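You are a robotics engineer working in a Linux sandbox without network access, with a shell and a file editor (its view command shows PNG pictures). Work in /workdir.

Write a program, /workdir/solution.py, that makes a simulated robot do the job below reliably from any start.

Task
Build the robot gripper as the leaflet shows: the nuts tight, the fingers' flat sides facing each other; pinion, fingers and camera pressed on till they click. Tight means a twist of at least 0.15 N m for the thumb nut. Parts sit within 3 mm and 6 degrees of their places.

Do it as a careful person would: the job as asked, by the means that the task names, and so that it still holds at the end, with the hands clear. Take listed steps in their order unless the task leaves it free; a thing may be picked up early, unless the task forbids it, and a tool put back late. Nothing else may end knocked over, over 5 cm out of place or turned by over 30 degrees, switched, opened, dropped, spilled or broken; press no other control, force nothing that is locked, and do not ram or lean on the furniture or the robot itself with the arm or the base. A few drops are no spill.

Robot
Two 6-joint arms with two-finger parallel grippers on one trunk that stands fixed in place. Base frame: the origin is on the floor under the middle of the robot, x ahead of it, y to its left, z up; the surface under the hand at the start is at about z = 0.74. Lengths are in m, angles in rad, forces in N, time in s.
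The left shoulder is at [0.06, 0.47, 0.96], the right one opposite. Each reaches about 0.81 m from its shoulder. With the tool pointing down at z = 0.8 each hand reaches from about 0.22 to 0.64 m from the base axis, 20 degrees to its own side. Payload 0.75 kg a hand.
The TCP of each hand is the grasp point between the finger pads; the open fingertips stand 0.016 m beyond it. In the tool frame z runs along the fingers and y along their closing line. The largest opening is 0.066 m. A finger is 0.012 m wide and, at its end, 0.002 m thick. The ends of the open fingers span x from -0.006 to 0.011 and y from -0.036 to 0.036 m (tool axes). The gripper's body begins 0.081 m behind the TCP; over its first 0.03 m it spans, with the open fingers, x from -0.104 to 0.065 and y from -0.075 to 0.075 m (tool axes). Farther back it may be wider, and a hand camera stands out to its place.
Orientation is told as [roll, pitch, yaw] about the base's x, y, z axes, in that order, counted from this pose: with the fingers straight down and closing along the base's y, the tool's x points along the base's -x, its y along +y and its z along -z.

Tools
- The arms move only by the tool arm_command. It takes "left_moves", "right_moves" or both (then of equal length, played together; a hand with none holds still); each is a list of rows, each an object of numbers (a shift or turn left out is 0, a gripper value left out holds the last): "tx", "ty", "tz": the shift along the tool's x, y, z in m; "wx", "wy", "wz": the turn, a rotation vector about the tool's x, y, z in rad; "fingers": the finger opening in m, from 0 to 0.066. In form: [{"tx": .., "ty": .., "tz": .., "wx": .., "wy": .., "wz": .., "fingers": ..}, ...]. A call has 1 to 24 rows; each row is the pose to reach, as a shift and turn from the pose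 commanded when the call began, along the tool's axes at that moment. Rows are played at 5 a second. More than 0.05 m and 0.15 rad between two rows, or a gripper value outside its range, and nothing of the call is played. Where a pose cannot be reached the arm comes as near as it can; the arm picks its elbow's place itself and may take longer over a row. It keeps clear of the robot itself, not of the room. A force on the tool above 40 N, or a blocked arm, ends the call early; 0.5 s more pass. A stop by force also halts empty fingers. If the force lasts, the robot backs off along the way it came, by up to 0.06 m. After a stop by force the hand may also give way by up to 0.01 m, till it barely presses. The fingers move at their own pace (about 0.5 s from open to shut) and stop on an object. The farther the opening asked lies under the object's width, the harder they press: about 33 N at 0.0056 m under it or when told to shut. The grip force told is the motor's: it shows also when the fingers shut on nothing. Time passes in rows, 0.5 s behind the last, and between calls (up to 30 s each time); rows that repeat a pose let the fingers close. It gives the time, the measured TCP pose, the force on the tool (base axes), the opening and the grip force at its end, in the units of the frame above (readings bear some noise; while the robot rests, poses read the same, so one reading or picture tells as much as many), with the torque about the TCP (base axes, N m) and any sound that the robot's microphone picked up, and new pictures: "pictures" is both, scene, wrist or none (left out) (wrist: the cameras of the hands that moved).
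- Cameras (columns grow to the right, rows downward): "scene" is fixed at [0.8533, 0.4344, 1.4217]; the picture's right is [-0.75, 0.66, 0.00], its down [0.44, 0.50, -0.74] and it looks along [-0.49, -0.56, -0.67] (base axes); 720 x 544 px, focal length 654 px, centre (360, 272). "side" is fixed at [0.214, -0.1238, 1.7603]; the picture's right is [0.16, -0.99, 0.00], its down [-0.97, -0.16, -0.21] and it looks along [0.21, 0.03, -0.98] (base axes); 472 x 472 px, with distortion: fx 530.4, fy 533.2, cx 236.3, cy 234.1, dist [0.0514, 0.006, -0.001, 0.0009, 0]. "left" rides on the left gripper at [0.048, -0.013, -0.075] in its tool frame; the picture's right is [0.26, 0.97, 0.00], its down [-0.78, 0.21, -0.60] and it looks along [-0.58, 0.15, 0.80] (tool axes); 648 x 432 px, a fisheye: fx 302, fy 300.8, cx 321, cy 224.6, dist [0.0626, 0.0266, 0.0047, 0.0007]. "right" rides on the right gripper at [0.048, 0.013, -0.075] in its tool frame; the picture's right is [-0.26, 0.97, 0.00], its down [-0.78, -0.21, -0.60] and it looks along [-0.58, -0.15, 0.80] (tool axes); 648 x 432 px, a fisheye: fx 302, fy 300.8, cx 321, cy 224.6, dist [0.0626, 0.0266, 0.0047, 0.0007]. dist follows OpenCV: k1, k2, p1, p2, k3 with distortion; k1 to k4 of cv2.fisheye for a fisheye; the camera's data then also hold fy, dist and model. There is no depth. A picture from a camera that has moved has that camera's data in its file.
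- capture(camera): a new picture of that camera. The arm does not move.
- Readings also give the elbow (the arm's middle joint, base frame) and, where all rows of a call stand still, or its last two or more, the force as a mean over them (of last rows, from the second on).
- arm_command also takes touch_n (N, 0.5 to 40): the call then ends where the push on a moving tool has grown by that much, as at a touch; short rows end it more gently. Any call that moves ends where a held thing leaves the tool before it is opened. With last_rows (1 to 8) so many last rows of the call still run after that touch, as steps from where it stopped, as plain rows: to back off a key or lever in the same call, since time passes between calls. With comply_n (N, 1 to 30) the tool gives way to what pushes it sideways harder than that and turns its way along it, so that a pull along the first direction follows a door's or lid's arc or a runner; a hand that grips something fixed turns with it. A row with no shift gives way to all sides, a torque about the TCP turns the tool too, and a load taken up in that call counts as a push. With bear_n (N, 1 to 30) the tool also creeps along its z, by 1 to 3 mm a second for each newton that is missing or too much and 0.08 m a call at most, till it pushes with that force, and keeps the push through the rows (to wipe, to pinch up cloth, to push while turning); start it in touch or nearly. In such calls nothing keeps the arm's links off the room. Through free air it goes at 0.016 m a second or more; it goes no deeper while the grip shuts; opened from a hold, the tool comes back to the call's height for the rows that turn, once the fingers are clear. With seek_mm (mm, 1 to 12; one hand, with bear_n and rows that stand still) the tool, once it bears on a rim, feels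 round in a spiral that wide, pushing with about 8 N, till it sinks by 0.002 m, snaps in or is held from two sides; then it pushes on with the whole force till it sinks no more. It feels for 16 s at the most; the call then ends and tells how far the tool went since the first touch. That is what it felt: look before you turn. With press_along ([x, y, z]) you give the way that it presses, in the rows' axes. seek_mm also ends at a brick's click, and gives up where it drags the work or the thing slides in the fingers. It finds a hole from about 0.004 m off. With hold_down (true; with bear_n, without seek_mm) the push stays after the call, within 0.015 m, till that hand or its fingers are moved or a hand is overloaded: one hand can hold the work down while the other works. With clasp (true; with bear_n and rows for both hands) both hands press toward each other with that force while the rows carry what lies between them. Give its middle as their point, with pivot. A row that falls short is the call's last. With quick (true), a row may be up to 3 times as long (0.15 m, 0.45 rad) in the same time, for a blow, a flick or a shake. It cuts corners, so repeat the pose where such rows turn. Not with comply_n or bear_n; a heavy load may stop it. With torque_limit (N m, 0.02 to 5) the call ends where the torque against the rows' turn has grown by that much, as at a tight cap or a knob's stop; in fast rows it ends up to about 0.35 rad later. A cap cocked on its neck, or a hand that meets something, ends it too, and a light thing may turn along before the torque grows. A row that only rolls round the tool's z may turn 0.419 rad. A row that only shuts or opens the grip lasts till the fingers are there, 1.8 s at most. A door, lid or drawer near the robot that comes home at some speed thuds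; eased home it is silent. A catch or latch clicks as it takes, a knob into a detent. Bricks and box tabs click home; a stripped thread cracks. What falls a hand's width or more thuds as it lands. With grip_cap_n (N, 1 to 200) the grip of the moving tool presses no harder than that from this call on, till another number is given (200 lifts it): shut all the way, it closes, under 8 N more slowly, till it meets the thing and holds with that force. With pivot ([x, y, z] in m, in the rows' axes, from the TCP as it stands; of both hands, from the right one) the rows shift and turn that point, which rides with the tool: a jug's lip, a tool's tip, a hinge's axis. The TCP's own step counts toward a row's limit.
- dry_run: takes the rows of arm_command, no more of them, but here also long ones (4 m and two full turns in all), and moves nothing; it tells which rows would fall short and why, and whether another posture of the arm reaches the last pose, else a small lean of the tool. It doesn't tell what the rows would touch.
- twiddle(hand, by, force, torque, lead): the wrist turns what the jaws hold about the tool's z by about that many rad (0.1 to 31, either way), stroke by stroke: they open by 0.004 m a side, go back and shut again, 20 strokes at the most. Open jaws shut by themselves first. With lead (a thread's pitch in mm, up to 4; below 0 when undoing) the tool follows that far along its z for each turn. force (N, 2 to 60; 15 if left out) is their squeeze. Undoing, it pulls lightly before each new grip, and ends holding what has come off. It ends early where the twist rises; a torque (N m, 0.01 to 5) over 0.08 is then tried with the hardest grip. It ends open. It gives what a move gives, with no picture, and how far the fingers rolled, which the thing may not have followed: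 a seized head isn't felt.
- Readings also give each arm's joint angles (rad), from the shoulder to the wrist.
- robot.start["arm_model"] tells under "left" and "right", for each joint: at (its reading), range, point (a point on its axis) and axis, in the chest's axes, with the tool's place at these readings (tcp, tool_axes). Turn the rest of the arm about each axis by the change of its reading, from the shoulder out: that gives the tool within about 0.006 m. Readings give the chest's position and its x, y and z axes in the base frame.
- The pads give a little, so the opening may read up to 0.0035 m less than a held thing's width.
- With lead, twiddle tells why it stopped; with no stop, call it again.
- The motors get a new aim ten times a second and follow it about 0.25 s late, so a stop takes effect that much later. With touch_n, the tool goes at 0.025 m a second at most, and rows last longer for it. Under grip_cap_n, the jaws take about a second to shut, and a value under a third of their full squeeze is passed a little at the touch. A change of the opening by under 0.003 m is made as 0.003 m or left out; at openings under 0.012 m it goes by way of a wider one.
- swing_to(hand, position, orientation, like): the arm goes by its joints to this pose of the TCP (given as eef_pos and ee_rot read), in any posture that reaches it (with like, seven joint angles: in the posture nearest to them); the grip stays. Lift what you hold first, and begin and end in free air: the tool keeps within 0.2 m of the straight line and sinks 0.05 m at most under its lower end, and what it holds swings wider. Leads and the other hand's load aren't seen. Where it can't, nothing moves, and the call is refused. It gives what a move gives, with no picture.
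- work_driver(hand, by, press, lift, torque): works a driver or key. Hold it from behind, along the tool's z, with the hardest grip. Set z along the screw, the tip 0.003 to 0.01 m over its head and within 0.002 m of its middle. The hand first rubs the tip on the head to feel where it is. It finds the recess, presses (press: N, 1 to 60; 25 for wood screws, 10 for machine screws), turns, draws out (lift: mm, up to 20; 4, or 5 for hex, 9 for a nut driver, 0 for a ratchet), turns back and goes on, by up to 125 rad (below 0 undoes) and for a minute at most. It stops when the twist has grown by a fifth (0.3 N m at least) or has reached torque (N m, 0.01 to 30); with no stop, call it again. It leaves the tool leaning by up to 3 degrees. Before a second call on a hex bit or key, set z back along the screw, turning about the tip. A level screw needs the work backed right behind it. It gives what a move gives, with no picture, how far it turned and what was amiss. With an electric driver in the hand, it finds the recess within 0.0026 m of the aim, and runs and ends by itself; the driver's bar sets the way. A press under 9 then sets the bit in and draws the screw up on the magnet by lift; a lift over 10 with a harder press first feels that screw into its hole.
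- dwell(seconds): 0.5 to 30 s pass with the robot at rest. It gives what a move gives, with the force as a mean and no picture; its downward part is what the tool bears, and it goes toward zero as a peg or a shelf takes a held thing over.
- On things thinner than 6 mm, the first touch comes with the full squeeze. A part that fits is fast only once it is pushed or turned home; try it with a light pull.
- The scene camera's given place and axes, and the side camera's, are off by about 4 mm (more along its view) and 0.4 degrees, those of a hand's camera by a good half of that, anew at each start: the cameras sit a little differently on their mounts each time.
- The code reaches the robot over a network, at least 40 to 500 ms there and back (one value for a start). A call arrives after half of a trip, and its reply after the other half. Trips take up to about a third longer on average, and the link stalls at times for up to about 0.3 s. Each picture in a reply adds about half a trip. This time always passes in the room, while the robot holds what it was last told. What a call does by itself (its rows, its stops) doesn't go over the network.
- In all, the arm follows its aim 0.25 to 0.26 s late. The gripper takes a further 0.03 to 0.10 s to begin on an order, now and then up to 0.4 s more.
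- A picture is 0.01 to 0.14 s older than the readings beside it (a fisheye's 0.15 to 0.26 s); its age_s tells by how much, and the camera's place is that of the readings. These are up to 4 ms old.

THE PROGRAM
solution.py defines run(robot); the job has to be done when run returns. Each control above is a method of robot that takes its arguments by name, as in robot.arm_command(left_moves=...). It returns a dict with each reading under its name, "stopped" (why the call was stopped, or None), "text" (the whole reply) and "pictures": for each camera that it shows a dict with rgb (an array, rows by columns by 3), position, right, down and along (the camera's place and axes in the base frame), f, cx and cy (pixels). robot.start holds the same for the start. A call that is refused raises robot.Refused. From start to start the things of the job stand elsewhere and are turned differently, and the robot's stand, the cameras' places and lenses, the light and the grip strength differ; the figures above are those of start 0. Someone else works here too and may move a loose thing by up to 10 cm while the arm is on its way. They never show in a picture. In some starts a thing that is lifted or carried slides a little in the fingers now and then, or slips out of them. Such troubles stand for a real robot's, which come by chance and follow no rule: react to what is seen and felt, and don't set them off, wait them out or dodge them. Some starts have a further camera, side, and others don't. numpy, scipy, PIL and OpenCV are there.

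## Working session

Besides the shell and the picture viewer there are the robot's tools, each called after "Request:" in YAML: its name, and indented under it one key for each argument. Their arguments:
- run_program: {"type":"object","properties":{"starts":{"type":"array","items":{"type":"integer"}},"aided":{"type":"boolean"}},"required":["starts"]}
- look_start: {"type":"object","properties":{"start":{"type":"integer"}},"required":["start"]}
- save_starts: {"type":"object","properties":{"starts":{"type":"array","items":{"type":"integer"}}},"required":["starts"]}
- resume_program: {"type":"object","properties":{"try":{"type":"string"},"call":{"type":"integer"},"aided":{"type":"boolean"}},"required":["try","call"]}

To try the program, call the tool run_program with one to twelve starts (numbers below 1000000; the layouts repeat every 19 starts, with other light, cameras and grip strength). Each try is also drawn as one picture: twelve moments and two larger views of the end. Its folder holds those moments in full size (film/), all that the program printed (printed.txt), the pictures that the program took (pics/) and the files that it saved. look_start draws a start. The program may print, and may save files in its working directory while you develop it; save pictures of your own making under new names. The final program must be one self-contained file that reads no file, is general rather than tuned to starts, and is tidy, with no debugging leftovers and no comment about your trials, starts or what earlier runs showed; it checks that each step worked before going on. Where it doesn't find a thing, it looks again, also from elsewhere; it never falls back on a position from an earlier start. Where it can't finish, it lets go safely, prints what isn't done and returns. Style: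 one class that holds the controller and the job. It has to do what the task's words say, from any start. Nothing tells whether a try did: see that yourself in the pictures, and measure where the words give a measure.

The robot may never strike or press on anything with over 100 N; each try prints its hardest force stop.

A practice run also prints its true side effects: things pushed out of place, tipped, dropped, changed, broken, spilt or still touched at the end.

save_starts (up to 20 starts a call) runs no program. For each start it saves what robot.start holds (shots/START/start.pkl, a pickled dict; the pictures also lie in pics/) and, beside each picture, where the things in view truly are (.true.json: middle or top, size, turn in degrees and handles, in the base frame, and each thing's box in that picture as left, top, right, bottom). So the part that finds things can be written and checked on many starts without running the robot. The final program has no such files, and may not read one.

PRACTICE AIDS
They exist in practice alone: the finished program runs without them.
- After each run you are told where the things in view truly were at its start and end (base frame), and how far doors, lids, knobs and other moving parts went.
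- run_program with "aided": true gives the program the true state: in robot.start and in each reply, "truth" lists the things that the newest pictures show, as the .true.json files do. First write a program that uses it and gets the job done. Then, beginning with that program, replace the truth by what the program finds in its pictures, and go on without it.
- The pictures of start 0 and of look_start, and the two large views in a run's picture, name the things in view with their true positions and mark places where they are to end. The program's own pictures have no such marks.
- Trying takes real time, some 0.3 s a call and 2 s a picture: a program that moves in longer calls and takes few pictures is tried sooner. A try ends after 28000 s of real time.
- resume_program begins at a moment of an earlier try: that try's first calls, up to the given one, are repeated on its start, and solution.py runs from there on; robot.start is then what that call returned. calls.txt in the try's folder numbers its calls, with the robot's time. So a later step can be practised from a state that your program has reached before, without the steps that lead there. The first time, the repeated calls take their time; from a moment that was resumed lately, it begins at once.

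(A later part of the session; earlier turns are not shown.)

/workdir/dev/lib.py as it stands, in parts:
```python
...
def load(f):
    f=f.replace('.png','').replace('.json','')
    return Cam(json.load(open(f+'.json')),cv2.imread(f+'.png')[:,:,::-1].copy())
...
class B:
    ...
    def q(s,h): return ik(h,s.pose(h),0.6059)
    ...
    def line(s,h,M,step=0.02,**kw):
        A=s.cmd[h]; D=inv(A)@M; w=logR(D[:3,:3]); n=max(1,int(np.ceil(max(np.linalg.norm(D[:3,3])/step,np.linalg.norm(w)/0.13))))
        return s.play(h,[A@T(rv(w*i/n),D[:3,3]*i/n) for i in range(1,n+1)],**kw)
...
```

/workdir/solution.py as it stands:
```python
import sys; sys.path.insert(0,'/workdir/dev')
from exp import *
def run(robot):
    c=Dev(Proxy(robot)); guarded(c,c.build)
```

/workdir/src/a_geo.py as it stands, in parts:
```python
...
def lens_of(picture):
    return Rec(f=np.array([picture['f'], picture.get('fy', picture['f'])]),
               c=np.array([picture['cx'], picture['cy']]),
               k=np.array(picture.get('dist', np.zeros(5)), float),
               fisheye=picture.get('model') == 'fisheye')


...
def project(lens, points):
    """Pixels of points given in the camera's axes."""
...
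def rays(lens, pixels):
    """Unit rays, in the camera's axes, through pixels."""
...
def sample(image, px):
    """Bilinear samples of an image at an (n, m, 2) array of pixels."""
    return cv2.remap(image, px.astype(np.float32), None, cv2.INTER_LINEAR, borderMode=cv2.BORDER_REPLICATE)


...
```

```bash
cd /workdir; cat src/j_nut.py src/k_job.py; cat dev/exp.py; cat dev/t_plan.py; cat dev/t_p2.py; cat dev/ed.py
```

```text
from i_fit import *


class Nuts(Fitter):

    # ------------------------------------------------------------ the thumb nuts

    def can_turn_at(self, arm, tool, things, opening):
        q = backward(arm.shoulder, tool)
        return np.isfinite(strain(arm, q)) and q[2] > 0.5 and self.clearance(arm, tool, opening, things, False) > MM

    def arc(self, arm, tool, centre, things, opening, most):
        """Tool poses on a clockwise turn about an upright axis, as far as the hand can go."""
        poses = []
        while len(poses) < most:
            following = nudged(tool, np.r_[0, 0, 0, -UP * STROKE_STEP * (len(poses) + 1)], centre)
            if not self.can_turn_at(arm, following, things, opening):
                break
            poses.append(following)
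        return poses

    def start_nut(self, arm, job):
        """Set a nut on its stud and turn it till the thread holds it against a light pull."""
        step, things = job.step, self.obstacles()
        centre = move(self.base @ shift(UP * step.depth) @ step.place, (0, 0, 0))

        def merit(place):
            tool = self.base @ shift(UP * step.depth) @ place @ inverse(arm.load.hold)
            if not self.can_turn_at(arm, tool, things, NUT_OPENING):
                return -np.inf
            high = backward(arm.shoulder, shift(UP * 0.015) @ tool)
            return STROKE_STEP * len(self.arc(arm, tool, centre, things, arm.load.width, 14)) - 3 * strain(arm, high)

        job.place = job.goal = max([job.place] + list(step.place @ job.kind.alike), key=merit)
        self.approach(arm, job)
        for aside in itertools.islice(self.likely_spots(job), 16):
            off = self.land(arm, job, aside, step.depth + 0.007, step.depth - 0.004)
            start, poses = arm.tool, []
            if np.hypot(*(off[:2] - aside)) < 1.6 * MM:
                poses = self.arc(arm, start, (start @ arm.load.hold)[:3, 3], things, arm.load.width, 18)
                self.follow(arm, backward(arm.shoulder, shift(-UP * 0.003) @ np.array([start] + poses)), rest=1, pictures='wrist')
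                off = self.observe(arm, job)
            seated, base = arm.tool, job.base
            self.glide(arm, shift(UP * 0.005) @ seated, 0.002, rest=1, pictures='wrist')
            pulled = self.observe(arm, job)
            self.note('pull', job, off, pulled, (arm.tool - seated)[2, 3], len(poses))
            job.base = base
            if pulled[2] - off[2] < 0.5 * (arm.tool - seated)[2, 3] or (arm.tool - seated)[2, 3] < 1.5 * MM:
                self.glide(arm, shift(-UP * MM) @ seated, 0.002, rest=1)
                step.turned = STROKE_STEP * len(poses)
                return self.leave(arm, job)
            job.misses.append(off[:2])
            self.follow(arm, backward(arm.shoulder, shift(UP * 0.007) @ np.array(poses[::-1] + [start])))
        raise Trouble('the nut does not take on its stud')

    def best_stroke(self, centre, things):
        """The arm, and its first tool pose, for the longest turn of a nut whose middle is at a point."""
        options = []
        for arm, tilt in itertools.product(self.arms, (0, 0.2, -0.2, 0.35, -0.35, 0.5, -0.5, 0.65, -0.65, 0.8, -0.8)):
            if any(merit > 4.5 * (1 - 0.5 * abs(tilt)) for merit, _, _ in options):
                continue
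            turns = [rot_z(-a) @ DOWN @ rot_y(tilt) for a in np.arange(0, 2 * np.pi, STROKE_STEP)]
            tools = [pose(R, centre - R @ PADS) for R in turns]
            free = [self.can_turn_at(arm, tool, things, NUT_OPENING) for tool in tools]
            for i, tool in enumerate(tools):
                if free[i] and not free[i - 1]:
                    length = STROKE_STEP * ((free[i:] + free[:i]).index(False) - 1)
                    options.append((min(length, 4.5) * (1 - 0.5 * abs(tilt)) - 0.1 * arm.parked, arm, tool))
        if not options or max(merit for merit, _, _ in options) < 0.3:
            raise Trouble('no hand can turn the nut')
        return max(options, key=lambda option: option[0])[1:]

    def twist_felt(self, arm):
        """The clockwise twist that the hand puts on what it holds, by how far its last joint trails the command."""
        return STIFFNESS[5] * (self.lag(arm)[5] - FRICTION[5]) / -arm.tool[2, 2]

    def tighten(self, step):
        """Turn a nut that has taken on its stud down, stroke by stroke, till it holds a firm twist."""
        things = self.obstacles(step.part)
        arm, first = self.best_stroke(move(self.base @ step.place, UP * (NUT_GRIP + 0.003)), things)
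        first = inverse(self.base @ step.place @ shift(UP * (NUT_GRIP + 0.003))) @ first
        view = self.look_from(arm, self.base @ step.place @ shift(UP * 0.03) @ first @ shift((0, 0, -0.015)), fingers=NUT_OPENING)
        base, poses = self.sight_assembly(view, self.base), []
        base = shift(move(base, step.place[:3, 3]) - move(self.base, step.place[:3, 3])) @ self.base
        while step.turned < 14 * 2 * np.pi:
            seat = base @ step.place @ shift(UP * (NUT_GRIP + max(0, NUT_RUN - 0.9 * PITCH * step.turned / (2 * np.pi))))
            if poses:
                back = [M for M in poses[::-1] if angle_of(M @ inverse(poses[0])) > STROKE_STEP / 2]
                self.follow(arm, backward(arm.shoulder, np.array(back + [seat @ first] * 2)))
            elif not self.come_down(arm, seat @ first):
                raise Trouble('the hand met something beside the nut')
            self.work_fingers(arm, 0)
            if not 0.016 < arm.opening < 0.0235:
                self.work_fingers(arm, NUT_OPENING)
                raise Trouble('the fingers did not close on the nut as they should')
            poses = [seat @ first] + self.arc(arm, seat @ first, seat[:3, 3], things, NUT_OPENING, 40)
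            done, step.done = self.stroke(arm, poses)
            step.turned += STROKE_STEP * done
            self.note('stroke', step, arm, done, len(poses))
            self.relax(arm)
            self.work_fingers(arm, NUT_OPENING)
            if step.done:
                self.glide(arm, arm.tool @ shift((0, 0, -0.035)), rest=1, pictures='wrist')
                return self.check_part(self.hand_view(arm), step.part, base)
            poses = poses[:done + 1]
        raise Trouble('the nut does not get tight')

    def stroke(self, arm, poses):
        """Turn a gripped nut through some tool poses; gives how many steps it went, and whether it is tight."""
        path, done = backward(arm.shoulder, shift(-UP * 0.003) @ np.array(poses)), 0
        while done < len(path) - 1:
            stopped = self.send(arm, self.aims_along(arm, path[done + 1:], rest=1), torque_limit=0.16)
            done = max(done + 1, int(np.argmin(np.abs(path - arm.q).max(1))))
            self.note('turned', arm, stopped, self.twist_felt(arm))
            if stopped or self.twist_felt(arm) > 0.12:
                q, way = arm.q, (path[done] - path[done - 1]) / STROKE_STEP
                q[:5] = (path[done] + way * (q - path[done])[5] / way[5])[:5]
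                for k in range(1, 9):
                    self.follow(arm, [q + way * 0.025 * i for i in (2 * k - 1, 2 * k)], rest=1)
                    self.note('creep', arm, k, self.twist_felt(arm))
                    if self.twist_felt(arm) > TIGHT:
                        return done, True
                done = min(len(path) - 1, done + 3)
        return done, False
from j_nut import *


class Job(Nuts):

    # ------------------------------------------------------------ the job

    def recover(self):
        """Get the hands clear and empty after a step went wrong."""
        for arm in self.arms:
            if not arm.parked:
                if not arm.load and arm.opening < 0.004:
                    self.work_fingers(arm, 0.012)
                self.glide(arm, self.raised(arm, arm.tool, 0.035) if arm.load else arm.tool @ shift((0, 0, -0.035)))
            if arm.load:
                self.stow(arm)

    def take_step(self, step):
        if not step.part:
            self.fit_part(step)
        if step.name == 'nut':
            self.tighten(step)
        step.done = True

    def persist(self, action, *arguments):
        """Try something till it works, with the hands cleared after each failure."""
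        troubled = False
        for _ in range(10):
            try:
                if troubled:
                    self.recover()
                action(*arguments)
                return True
            except Trouble as trouble:
                self.note('trouble', trouble)
                troubled = True
        return False

    def build(self):
        if self.base is None:
            self.persist(self.calibrate)
            self.persist(self.survey)
            self.note('ready')
        for step in self.steps:
            if not step.done:
                if not self.persist(self.take_step, step):
                    break
                self.note('done', step)
        for arm in self.arms:
            self.park(arm)
import sys; sys.path.insert(0,'/workdir/dev')
from dbg import *
import dbg,traceback,resource
cv2.setNumThreads(1)
Top=[v for v in vars(dbg._top).values() if isinstance(v,type) and issubclass(v,Core)]; Top=max(Top,key=lambda c:len(c.__mro__))
class Proxy:
    def __init__(s,r,n=0): s.r,s.n,s.start,s.Refused=r,n,r.start,r.Refused
    def __getattr__(s,k):
        f=getattr(s.r,k)
        def g(*a,**kw):
            s.n+=1
            try: r=f(*a,**kw)
            except s.Refused as e: open('calls.log','a').write('%d %s REFUSED %s\n'%(s.n,k,e)); raise
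            if 'text' in r:
                t=[l for l in r['text'].split('\n') if l and not l.startswith(('left_','right_','chest','time_s','right joints allow','left joints allow'))]
                open('calls.log','a').write('%d %.1f %s %s\n'%(s.n,r.get('time_s',0),k,t or ''))
            return r
        return g
def r1(x,k=1e3): return (np.asarray(x)*k).round(1)
class Dev(Top):
    pic=0; hp=0
    def hand_view(s,arm,picture=None):
        v=Top.hand_view(s,arm,picture); v.rgb=np.asarray(s.reply['pictures'][arm.name]['rgb']); return v
    def shot(s,tag,view,groups,camera=None,**k):
        s.pic+=1
        try: cv2.imwrite('%03d_%s.jpg'%(s.pic,tag),overlay(view,groups,camera,**k)[...,::-1],[1,88])
        except Exception as e: s.say('no shot',e)
        return '#%d'%s.pic
    def say(s,*a):
        t=' '.join(str(x) for x in ('[%d %.0f]'%(s.robot.n,s.reply['time_s']),*a)); open('log.txt','a').write(t+'\n')
    def heard(s):
        return sorted(set(l[:70] for l in s.reply['text'].split('\n') if l and not l.startswith(('left_','right_','chest','time','right joints allow','left joints allow','Pictures','pictures')))) or ''
    def rel(s,p): return (move(inverse(s.base)@p.pose,p.kind.shape.middle)*1e3).round()
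    def asm(s,b): return [(sh,b@N) for sh,N in [(s.base_shape,np.eye(4))]+s.fitted(0)+s.fitted(1)+s.fitted(-1)]
    def lg(s,arm): return ((s.lag(arm)-leads(arm,arm.q)[0])*1e3).round().astype(int)
    def note(s,tag,*a):
        if tag=='inspect': v,p,r=a; s.say(tag,p.kind.name,'%.2f rival %.2f tilt %.0f'%(p.score,r,np.degrees(np.arccos(np.clip(p.pose[2,2],-1,1)))),s.rel(p),s.shot(tag,v,[[(p.kind.shape,p.pose)]]))
        elif tag=='anchor': s.say(tag,a[0].name,a[0].anchored,s.lg(a[0]))
        elif tag=='base': s.say(tag,'%.2f %d'%(a[1].support,a[1].count))
        elif tag=='geometry': s.geo='rms %.2f'%np.sqrt(np.mean(a[1]**2))
        elif tag=='survey': s.say(tag,len(a[0]))
        elif tag=='ready': s.say(tag,s.geo,pr(s.base).round(1),len(s.parts),[(p.kind.name,round(p.score,2)) for p in s.parts if p.score<0.75]); s.save('ready')
        elif tag=='open end': s.say(tag,'%.2f'%a[1],a[2])
        elif tag=='move': p,P=a; s.say('MOVE',p.kind.name,P.arm.name,'final' if P.final else 'down',[round(np.degrees(np.arccos(min(1,-(M@P.grip)[2,2])))) for M in (p.pose,P.place)],'elbow',[round(backward(P.arm.shoulder,M@P.grip)[2],2) for M in (p.pose,P.place)],'w %.0f'%(P.width*1e3),r1(move(P.grip,PADS)))
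        elif tag=='hover': v,f,p=a; s.say(tag,'%.2f'%f.score,pr(inverse(p.pose)@f.pose).round(1),s.shot(tag,v,[[(f.kind.shape,f.pose)]]))
        elif tag=='down': s.say(tag,pr(inverse(a[1])@a[0].tool).round(1))
        elif tag=='shut': s.say(tag,a[0].name,pr(inverse(a[1])@a[0].tool).round(1),'open %.1f of %.1f'%(a[0].opening*1e3,a[2].width*1e3),s.reply[a[0].name+'_grip_force'])
        elif tag=='hold': v,arm,f=a; c=contrast(v,arm.mount,arm.load.kind.shape,f.pose,arm.load.kind.colour); s.say(' ',tag,'sup %.2f n %d in %.2f'%(f.support,f.count,c.inside),pr(inverse(arm.load.hold)@f.pose).round(1),s.shot(tag,v,[[(arm.load.kind.shape,f.pose)]],arm.mount))
        elif tag=='assembly':
            v,f,g=a; L=v.arm.load; s.last_asm=f.support
            s.say(' ',tag,'sup %.2f n %d'%(f.support,f.count),pr(inverse(s.base)@f.pose).round(1),s.shot(tag,v,[s.asm(f.pose)]+([[(L.kind.shape,v.tool@L.hold)]] if L else [])))
        elif tag=='slider': v,b,k,f,B=a; s.say(' ',tag,k,'sup %.2f n %d'%(f.support,f.count),r1(move(f.pose,B[-1][1][:3,3])-B[-1][1][:3,3]),r1(turn_vector(f.pose[:3,:3]),57.3),s.shot(tag,v,[[(sh,b@f.pose@N) for sh,N in B]]))
        elif tag=='try': job,e,arm,aside=a; s.say('TRY',job.step.name,job.landings,r1(e[:2]),'aim',r1(aside),'z %.1f'%((e[2]-job.step.depth)*1e3),r1(e[3:],57.3),'enc %.1f'%(arm.tool[2,3]*1e3),'Fz',arm.force[2],'bias',r1(job.bias[:3]),s.heard())
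        elif tag=='sink': s.say('SINK','left %.1f'%(a[2]*1e3),'F',a[1].force,s.lg(a[1]),s.heard())
        elif tag=='press': s.say('PRESS',a[2],'dz %.1f'%(a[3]*1e3),'F',a[1].force,s.heard())
        elif tag=='home': job,e,arm=a; s.say('HOME',r1(e[:3]),r1(e[3:],57.3),'F',arm.force,'snap' in s.sounds)
        elif tag=='line': s.say('LINE',r1(a[0]))
        elif tag=='pull': job,o,p,dz,n=a; s.say('PULL',r1(o[:3]),r1(p[:3]),'rise %.1f'%(dz*1e3),n)
        elif tag=='turned': s.say(' ',tag,(a[1] or '')[:60],'twist %.2f'%a[2],s.lg(a[0]),a[0].force,s.reply[a[0].name+'_wrist_torque'])
        elif tag=='creep': s.say(' ',tag,a[1],'twist %.2f'%a[2],'q5 %.3f'%a[0].q[5],s.lg(a[0]),s.reply[a[0].name+'_wrist_torque'],'%.1f'%(a[0].opening*1e3),s.heard())
        elif tag=='stroke': st,arm,d,n=a; s.say('STROKE',arm.name,'tilt %.0f'%np.degrees(np.arccos(min(1,-arm.tool[2,2]))),d,'of',n-1,'turns %.2f'%(st.turned/6.283),st.done,'%.1f'%(arm.opening*1e3))
        elif tag=='placed':
            v,p,f,b=a; s.say('PLACED',p.kind.name,'sup %.2f n %d'%(f.support,f.count),r1((f.pose-p.goal)[:3,3]),r1(turn_vector(f.pose[:3,:3]@p.goal[:3,:3].T),57.3),s.shot(tag,v,[[(p.kind.shape,b@f.pose)]]))
        elif tag=='fetched': s.job=a[2]; s.cur=a[1]; s.save('held%d'%s.no(a[0]))
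        elif tag=='trouble':
            s.say('TROUBLE',a[0]); s.troubles=getattr(s,'troubles',0)+1
            if s.troubles>s.most_troubles: raise SystemExit
        elif tag=='done': s.say('DONE',s.no(a[0]),a[0].name,'cpu %.0f'%time.process_time(),'mem',resource.getrusage(0).ru_maxrss//1024); s.save('done%d'%s.no(a[0])); s.after(s.no(a[0]))
        elif tag=='log': s.say(*a)
    most_troubles=8; last=99
    def after(s,i):
        if i>=s.last: raise SystemExit
    def no(s,st): return [x is st for x in s.steps].index(True)
    def save(s,name):
        r,rep=s.robot,s.reply; s.robot=None; s.reply={k:v for k,v in rep.items() if k!='pictures'}
        G={k:v.grips for k,v in s.kit.items()}
        for k in s.kit.values(): k.grips=None
        pickle.dump((r.n,s.__dict__),open('ck_%s.pkl'%name,'wb')); s.robot,s.reply=r,rep; s.say('ck',name,r.n)
        for k,v in s.kit.items(): v.grips=G[k]
def restore(robot,path,cls=Dev):
    n,d=pickle.load(open(path,'rb')); c=cls.__new__(cls); c.__dict__.update(d); c.robot=Proxy(robot,n)
    for k,v in make_kit().items(): c.kit[k].__dict__.update(v.__dict__)
    for a,b in zip(c.steps,steps_of_leaflet()): a.depth=b.depth
    c.troubles=0
    if 'time_s' in robot.start: c.take_readings(robot.start)
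    return c
def load_ck(path):
    n,d=pickle.load(open(path,'rb')); c=Dev.__new__(Dev); c.__dict__.update(d); return c
def guarded(c,f):
    try: f()
    except SystemExit: pass
    except Exception: c.say('CRASH',traceback.format_exc()); print('CRASH',traceback.format_exc()[-300:])
    print('done',sum(s.done for s in c.steps),'troubles',getattr(c,'troubles',0))
import sys; sys.path.insert(0,'/workdir/dev')
from dbg import *
from multiprocessing import Pool
import io,contextlib
cv2.setNumThreads(1)
class T(Planner):
    def note(s,tag,*a):
        if tag=='plan': s.cost=a
    def close_view(s,part,earlier):
        m=move(part.pose,part.kind.shape.middle); v=sorted([c for c in s.C if NAMES[c[0]['name']]==part.kind.name],key=lambda c:np.linalg.norm(m-c[0]['centre']))[:2]
        return unpack(v[len(earlier)%2][1])
def job(r):
    o=io.StringIO()
    with contextlib.redirect_stdout(o):
        n=int(r.split('start')[1]); c=T(FakeRobot(n)); c.base,S,c.C,Tr=pickle.load(open(r+'/data.pkl','rb'))
        f='/workdir/tmp/stock%d.pkl'%n
        if not os.path.exists(f):
            t=time.process_time(); c.take_stock([unpack(d) for d in S]); print('stock',n,len(c.parts),'%.0fs'%(time.process_time()-t))
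            for p in c.parts:
                if not c.inspect(p): print('  not confirmed',p.kind.name)
            compare(c.parts,truth_of(n)); pickle.dump([(p.kind.name,p.pose) for p in c.parts],open(f,'wb'))
        c.parts=[Rec(kind=c.kit[k],pose=M,step=None,shunned=[],failures=0) for k,M in pickle.load(open(f,'rb'))]
        if 'noplan' in sys.argv: return o.getvalue()
        print('start',n,end=': '); t=time.process_time()
        for st in steps_of_leaflet():
            part=next((p for p in c.parts if p.kind.name==st.name and not p.step),None)
            if part is None: continue
            out=''; t1=time.process_time()
            for i in range(5):
                try: P=c.plan(part,shift(UP*part.kind.drop)@c.base@st.place@part.kind.alike,st.depth+0.01)
                except Trouble as e: out+='FAIL'; pickle.dump((c.base,[(p.kind.name,p.pose,p is part) for p in c.parts],st.place,st.depth),open('/workdir/tmp/fail_%d_%s.pkl'%(n,st.name),'wb')); part.pose=c.base@st.place; break
                tl=lambda M:np.degrees(np.arccos(-(M@P.grip)[2,2]))
                out+='%s%d>%d'%(P.arm.name[0],tl(part.pose),tl(P.place))+(' ' if not P.final else ' c%.1f'%c.cost[0]); part.pose=P.place
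                if P.final: break
            part.step=st
            if 'FAIL' in out or i>1 or c.cost[0]>4 or time.process_time()-t1>12: print('%s[%s %.0fs]'%(st.name,out,time.process_time()-t1),end=' ')
        print('%.0fs'%(time.process_time()-t))
    return o.getvalue()
if __name__=='__main__':
    sel=[a for a in sys.argv[1:] if a.isdigit()]
    rs=[r for r in sorted(glob.glob('/workdir/runs/014_*')) if not sel or r.split('start')[1] in sel]
    for x in Pool(2).imap(job,rs): print(x,end='',flush=True)
import sys; sys.path.insert(0,'/workdir/dev')
from exp import *
class D(Dev):
    def note(s,*a): pass
for path in sys.argv[1:]:
    c=restore(Rec(start={},Refused=None),path,D); st=next(s for s in c.steps if not s.done); kind=c.kit[st.name]
    for part in [p for p in c.parts if p.kind is kind and not p.step]:
        print(c.rel(part),part.pose[2].round(2),[round(np.linalg.norm((part.pose[:3,3]-a.shoulder)[:2]),3) for a in c.arms])
        G=grips_of(kind); ch=np.flatnonzero(c.clear_of_floor(kind,part.pose,c.base[2,3]-MAT_THICKNESS)); C=c.posture_costs(kind,part.pose,ch,0.02)
        ok=ch[np.isfinite(C.min(0))]; print(len(ch),len(ok),sum(c.fits(kind,part.pose,G.poses[g],G.widths[g],c.obstacles(part),0.004) for g in ok))
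        print(np.unique([round(c.clearance(None,part.pose@G.poses[g],G.widths[g]+0.008,c.obstacles(part),False)*1e3,1) for g in ok]))
        t=time.time()
        try: P=c.plan(part,shift(UP*kind.drop)@c.base@st.place@kind.alike,st.depth+0.01); print('ok',P.final)
        except Trouble as e: print(e)
        print(time.time()-t)
def sub(f,a,b,n=1):
    s=open('/workdir/src/'+f).read(); assert s.count(a)>=1,(f,a); open('/workdir/src/'+f,'w').write(s.replace(a,b) if n==0 else s.replace(a,b,n))
def method(f,name,new,indent='    '):
    import re
    s=open('/workdir/src/'+f).read(); a=s.index('\n'+indent+'def %s('%name)+1
    m=re.search(r'\n+(?=%s(def |# ---)|[A-Za-z#])'%indent,s[a+5:]); b=a+5+m.start() if m else len(s.rstrip('\n'))
    new=new.strip('\n')
    if not new: b+=len(m.group(0)) if m else 0
    open('/workdir/src/'+f,'w').write(s[:a]+new+s[b:])
```

```bash
cd /workdir; sed -i 's/np.arccos(-(M@P.grip)\[2,2\])/np.arccos(np.clip(-(M@P.grip)[2,2],-1,1))/' dev/t_plan.py; (time python dev/t_plan.py) > tmp/plan.txt 2>&1 &
cd /workdir; ls; ls tmp | head -80; ls runs | tail -20; ls start0/pics; cat dev/dbg.py
```

```text
dev
pics
runs
shots
solution.py
src
start0
tmp
a.png
b.png
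close.pkl
col.pkl
f4.txt
fail_12_rack.pkl
m0.png
m1.png
pads.pkl
plan.txt
src_v1
src_v2
stock1.pkl
stock11.pkl
stock12.pkl
019_start0
020_start0
021_start0
022_start0
023_start0
024_start0
025_start0
026_start0
027_start0
028_start0
029_start0
030_start0
031_start0
031_start5
032_start3
032_start6
033_start0
033_start10
033_start13
033_start15
000_left.json
000_left.png
000_right.json
000_right.png
000_scene.json
000_scene.png
000_side.json
000_side.png
import sys,os,pickle,time,copy
sys.path.insert(0,'/workdir/src'); sys.path.insert(0,'/workdir/dev')
import glob,importlib
_top=importlib.import_module(sorted(os.path.basename(f)[:-3] for f in glob.glob('/workdir/src/?_*.py'))[-1]); globals().update({k:v for k,v in vars(_top).items() if not k.startswith('__')})
import lib
np.set_printoptions(precision=2,suppress=True,linewidth=200)
def pr(M): return twist_of(M)*[1000,1000,1000,57.3,57.3,57.3]
def overlay(view,groups,camera=None,k=2,crop=True,pad=25,g=0.75):
    camera=view.camera if camera is None else camera
    rgb=view.rgb if hasattr(view,'rgb') else view.image.astype('u1'); P=[]
    for n,bodies in enumerate(groups):
        p=[project(view.lens,move(inverse(camera),x[2])) for x in seen_pieces(bodies,np.eye(4),view,camera,(),None)]
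        P.append(np.vstack(p) if p else np.zeros((0,2)))
    a,b=np.zeros(2,int),np.array(rgb.shape[1::-1])
    if crop and len(P[0]): a=np.maximum(P[0].min(0).astype(int)-pad,0); b=P[0].max(0).astype(int)+pad
    im=lib.up(rgb[a[1]:b[1],a[0]:b[0]],k,g)
    for p,c in zip(P,[(0,255,0),(255,0,255),(0,255,255)]*9):
        for q in (p-a+0.5)*k-0.5: cv2.circle(im,tuple(int(round(t*16)) for t in q),9,c,-1,cv2.LINE_AA,4)
    return np.ascontiguousarray(im[::-1,::-1])
def show(ims,n,f='/workdir/tmp/a.png',W=1600):
    g=lib.grid(ims,n)
    if g.shape[1]>W: g=cv2.resize(g,None,fx=W/g.shape[1],fy=W/g.shape[1],interpolation=cv2.INTER_AREA)
    lib.save(f,g)

NAMES={'servo':'servo','rack track':'track','rack':'rack','keeper strip':'keeper','fingertip pad':'pad','pinion':'pinion','finger':'finger','thumb nut':'nut','wrist camera':'camera'}
class FakeRobot:
    def __init__(s,n): s.start=pickle.load(open(f'/workdir/shots/{n%19}/start.pkl','rb'))
def truth_of(n):
    out={}
    for f in glob.glob(f'/workdir/shots/{n%19}/pics/*.true.json'):
        for t in __import__('json').load(open(f))['things']:
            if t['name'] in NAMES: out[(t['name'],tuple(t['centre']))]=t
    return list(out.values())
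def compare(parts,truth):
    for t in truth:
        c=[p for p in parts if p.kind.name==NAMES[t['name']]]
        d=[(move(p.pose,p.kind.shape.middle)-t['centre'])*1e3 for p in c]
        if not c or min(np.linalg.norm(x) for x in d)>15: print('   MISSING',t['name'],t['centre'],t['tilt']); continue
        i=np.argmin([np.linalg.norm(x) for x in d]); p=c[i]; tilt=np.degrees(np.arccos(p.pose[2,2]))
        bad=abs(tilt-t['tilt'])>8 and not(p.kind.name=='keeper' and tilt>170)
        if bad or p.score<0.7 or np.linalg.norm(d[i])>9: print('  ',p.kind.name,'score %.2f sup %.2f'%(p.score,p.support),d[i].round(),'tilt %.0f true %.0f'%(tilt,t['tilt']))

def pack(v):
    return dict(png=cv2.imencode('.png',v.raw)[1],lens=v.lens,camera=v.camera,gain=v.gain,arm=v.arm.name,mount=v.arm.mount,tool=v.tool,opening=v.opening,read=v.read)
def unpack(d):
    raw=cv2.imdecode(d['png'],1)
    return Rec(rgb=raw,image=cv2.GaussianBlur(raw.astype('f4'),(0,0),0.7),lens=d['lens'],camera=d['camera'],gain=d['gain'],tool=d['tool'],opening=d['opening'],mount=d['mount'],name=d['arm'],
               covers=[(JAW,inverse(d['mount'])@N,0.7*MM) for N in jaw_poses(d['opening'])])
```

View /workdir/start0/pics/000_scene.png

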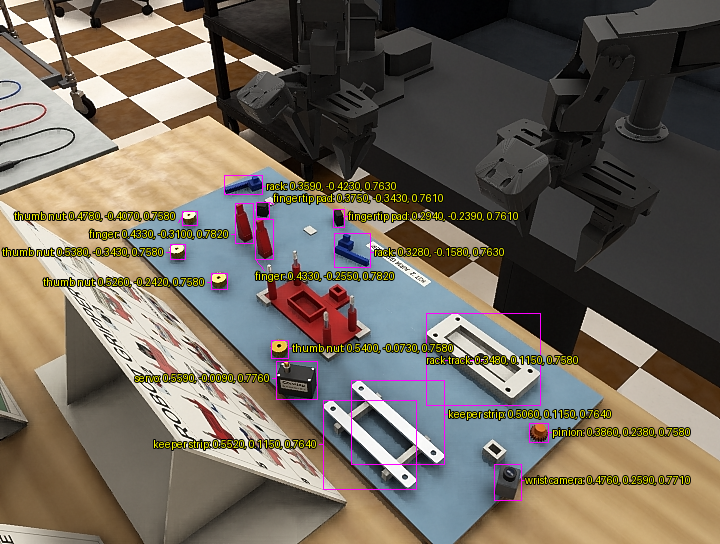

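```bash
cd /workdir; ls runs; ls runs/00[2-7]*/ | head -80; ls pics | head; ps aux | grep t_plan | head -4
```

```text
002_start1
003_start0
004_start0
005_start0
006_start0
006_start1
006_start2
007_start0
008_start11
008_start12
008_start8
009_start0
009_start10
009_start4
009_start7
010_start0
010_start1
010_start2
011_start0
012_start0
013_start0
013_start10
013_start12
013_start7
014_start1
014_start11
014_start12
014_start14
014_start16
014_start17
014_start2
014_start3
014_start4
014_start5
014_start7
014_start8
015_start0
016_start0
017_start0
018_start0
019_start0
020_start0
021_start0
022_start0
023_start0
024_start0
025_start0
026_start0
027_start0
028_start0
029_start0
030_start0
031_start0
031_start5
032_start3
032_start6
033_start0
033_start10
033_start13
033_start15
runs/002_start1/:
pics

runs/003_start0/:
calls.txt
film
film.png
pics
printed.txt
solution.py

runs/004_start0/:
calls.txt
film
film.png
pics
printed.txt
solution.py

runs/005_start0/:
base0.pkl
base1.pkl
base2.pkl
base3.pkl
calls.txt
cam0.pkl
cam1.pkl
cam2.pkl
film
film.png
finger0.pkl
finger1.pkl
finger2.pkl
finger3.pkl
keeper0.pkl
keeper1.pkl
keeper2.pkl
nut0.pkl
pad0.pkl
pad1.pkl
pad2.pkl
pad3.pkl
pics
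pinion0.pkl
pinion1.pkl
pinion2.pkl
printed.txt
rack0.pkl
rack1.pkl
rack2.pkl
rack3.pkl
servo0.pkl
servo1.pkl
servo2.pkl
solution.py
track0.pkl
track1.pkl
track2.pkl

runs/006_start0/:
calls.txt
film
film.png
fr.pkl
pics
printed.txt
solution.py

runs/006_start1/:
calls.txt
film
film.png
fr.pkl
pics
printed.txt
solution.py

runs/006_start2/:
calls.txt
film
agent     5858  0.0  0.0   4320  2676 ?        S    11:15   0:00 grep t_plan
```

```bash
cd /workdir; ls runs/003_start0/pics runs/004_start0/pics; cat runs/004_start0/solution.py | head -40; sed -n 1,60p runs/033_start0/printed.txt | cut -c1-400
```

```text
runs/003_start0/pics:
000_left.json
000_left.png
000_right.json
000_right.png
000_scene.json
000_scene.png
000_side.json
000_side.png
002_right.json
002_right.png
002_scene.json
002_scene.png
004_right.json
004_right.png
006_right.json
006_right.png
008_right.json
008_right.png
011_right.json
011_right.png
013_right.json
013_right.png
015_right.json
015_right.png
018_right.json
018_right.png
020_right.json
020_right.png
022_right.json
022_right.png
025_right.json
025_right.png
027_right.json
027_right.png
029_right.json
029_right.png
030_right.json
030_right.png

runs/004_start0/pics:
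000_left.json
000_left.png
000_right.json
000_right.png
000_scene.json
000_scene.png
000_side.json
000_side.png
004_left.json
004_left.png
006_left.json
006_left.png
008_left.json
008_left.png
011_left.json
011_left.png
013_left.json
013_left.png
015_left.json
015_left.png
021_right.json
021_right.png
023_right.json
023_right.png
025_right.json
025_right.png
028_right.json
028_right.png
030_right.json
030_right.png
032_right.json
032_right.png
import sys; sys.path.insert(0,'/workdir/dev')
from lib import *
def run(robot):
    a=A(robot)
    up=unit([0.38,0,0.92]); n=np.array([-up[2],0,up[0]])
    for h,cols in (('left',(0,1)),('right',(2,3))):
        sg=1 if h=='left' else -1
        a.go('right' if h=='left' else 'left',[0.33,-0.35*sg,1.0],rpy([0,0,0]))
        for c in cols:
            for row in (0,1,2):
                P=np.array([0.615,0.135-0.109*(c+0.5),0.74])+up*(0.26-0.1*row)
                R=rpy([0,-1.25,-0.35*sg])
                d=unit(R@[-0.62,0,0.78])
                cam=P-d*0.145
                p=cam-R@[0.048,-0.013*sg,-0.075]
                if a.go(h,p,R) is not None: robot.capture(camera=h)
        a.go(h,[0.42,0.1*sg,1.0],rpy([0,-0.5,0]))
done 16 troubles 1
```

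```bash
cd /workdir; python - <<'E'
import cv2,numpy as np,glob
fs=sorted(glob.glob('runs/004_start0/pics/0[0-9][0-9]_[lr]*.png'))[2:]
ims=[cv2.resize(cv2.imread(f),None,fx=0.6,fy=0.6) for f in fs]
for f,i in zip(fs,ims): cv2.putText(i,f[-13:-4],(5,20),0,0.6,(0,255,0),2)
cv2.imwrite('tmp/a.png',np.vstack([np.hstack(ims[i:i+4]) for i in range(0,12,4)]))
E
```

```text
(no output)
```

View /workdir/tmp/a.png

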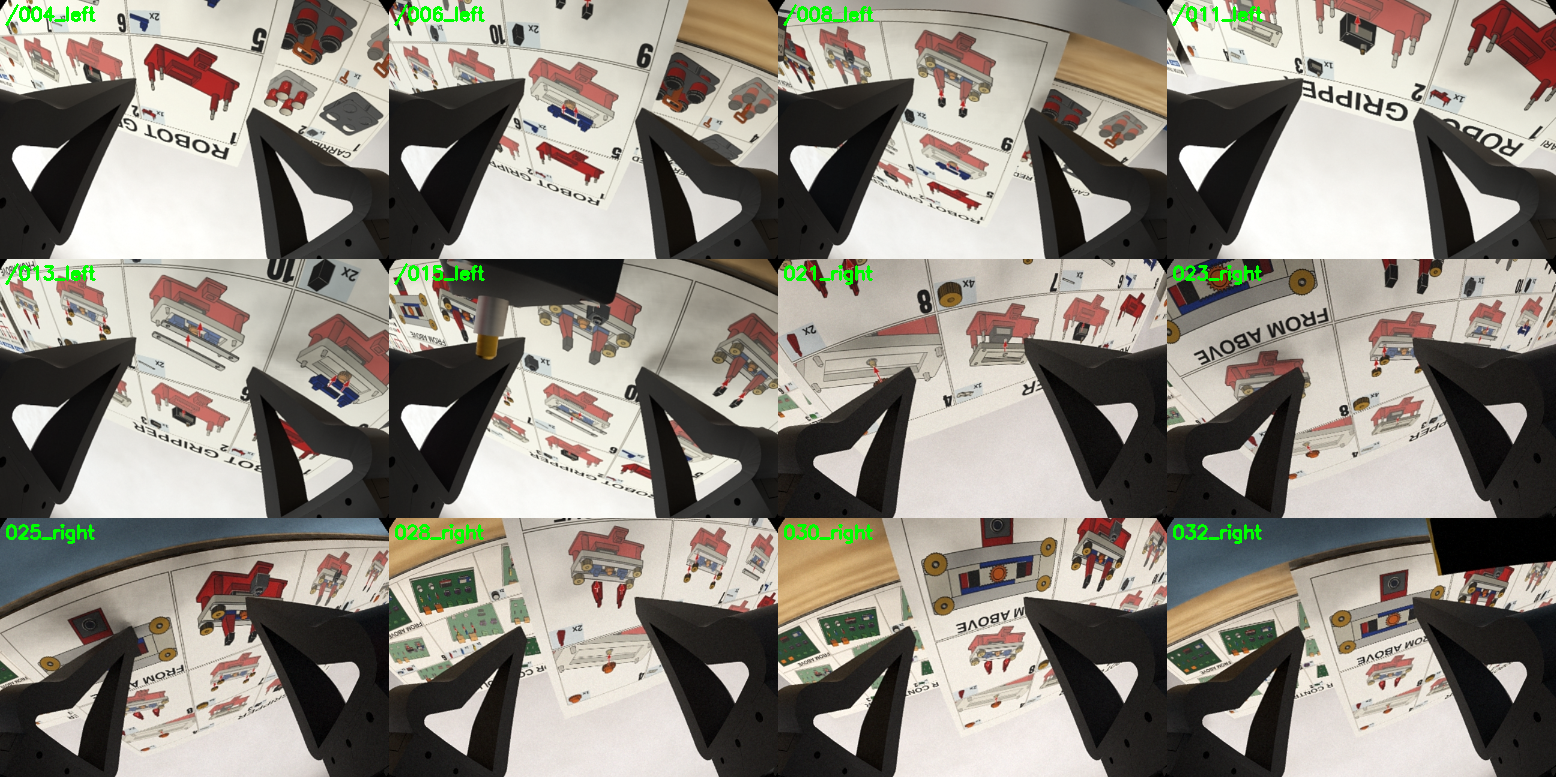

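```bash
cd /workdir; python - <<'E'
import sys; sys.path.insert(0,'dev')
from dbg import *
import json
im=cv2.imread('runs/004_start0/pics/030_right.png'); j=json.load(open('runs/004_start0/pics/030_right.json')); L=lens_of(j)
rgb=im[...,::-1].astype('f4')
m=((rgb[...,0]>1.6*rgb[...,2])&(rgb[...,1]>1.3*rgb[...,2])&(rgb[...,0]>100)).astype('u1'); m=cv2.morphologyEx(m,cv2.MORPH_CLOSE,np.ones((5,5)))
n,lab,st,c=cv2.connectedComponentsWithStats(m)
P=[c[i] for i in range(1,n) if 300<st[i,4]<1200 and 230<c[i][0]<500 and c[i][1]<170]; print(P,[st[i,4] for i in range(1,n) if 300<st[i,4]<1200])
P=np.array([p for p in P if abs(p[0]-367)>40])
P=P[np.argsort(P[:,0])]; l,r=P[:2][np.argsort(P[:2,1])],P[2:][np.argsort(P[2:,1])]
px=np.vstack([l,r]); R=rays(L,px); q=R[:,:2]/R[:,2:]
mm=np.array([(-62,-22.5),(-62,22.5),(62,-22.5),(62,22.5)],float)
H=cv2.getPerspectiveTransform(mm.astype('f4'),q.astype('f4'))
ys,xs=np.meshgrid(np.arange(-80,80,0.1),np.arange(-40,40,0.1))
g=np.stack([ys,xs,np.ones_like(xs)],-1)@H.T
out=sample(im,project(L,g))
for y in range(-60,61,10): cv2.line(out,(800+y*10,0),(800+y*10,150),(0,255,0),1); cv2.putText(out,str(y),(800+y*10,170),0,0.6,(0,255,0),1)
for y in (-42,42): cv2.line(out,(800+y*10,200),(800+y*10,280),(255,0,255),1);cv2.line(out,(800+y*10,520),(800+y*10,600),(255,0,255),1)
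cv2.imwrite('tmp/a.png',out)
E
```

```text
[array([450.05,  48.11]), array([261.68,  76.87]), array([366.82,  92.38]), array([442.05, 108.5 ]), array([276.51, 146.53])] [np.int32(484), np.int32(881), np.int32(507), np.int32(393), np.int32(610)]
```

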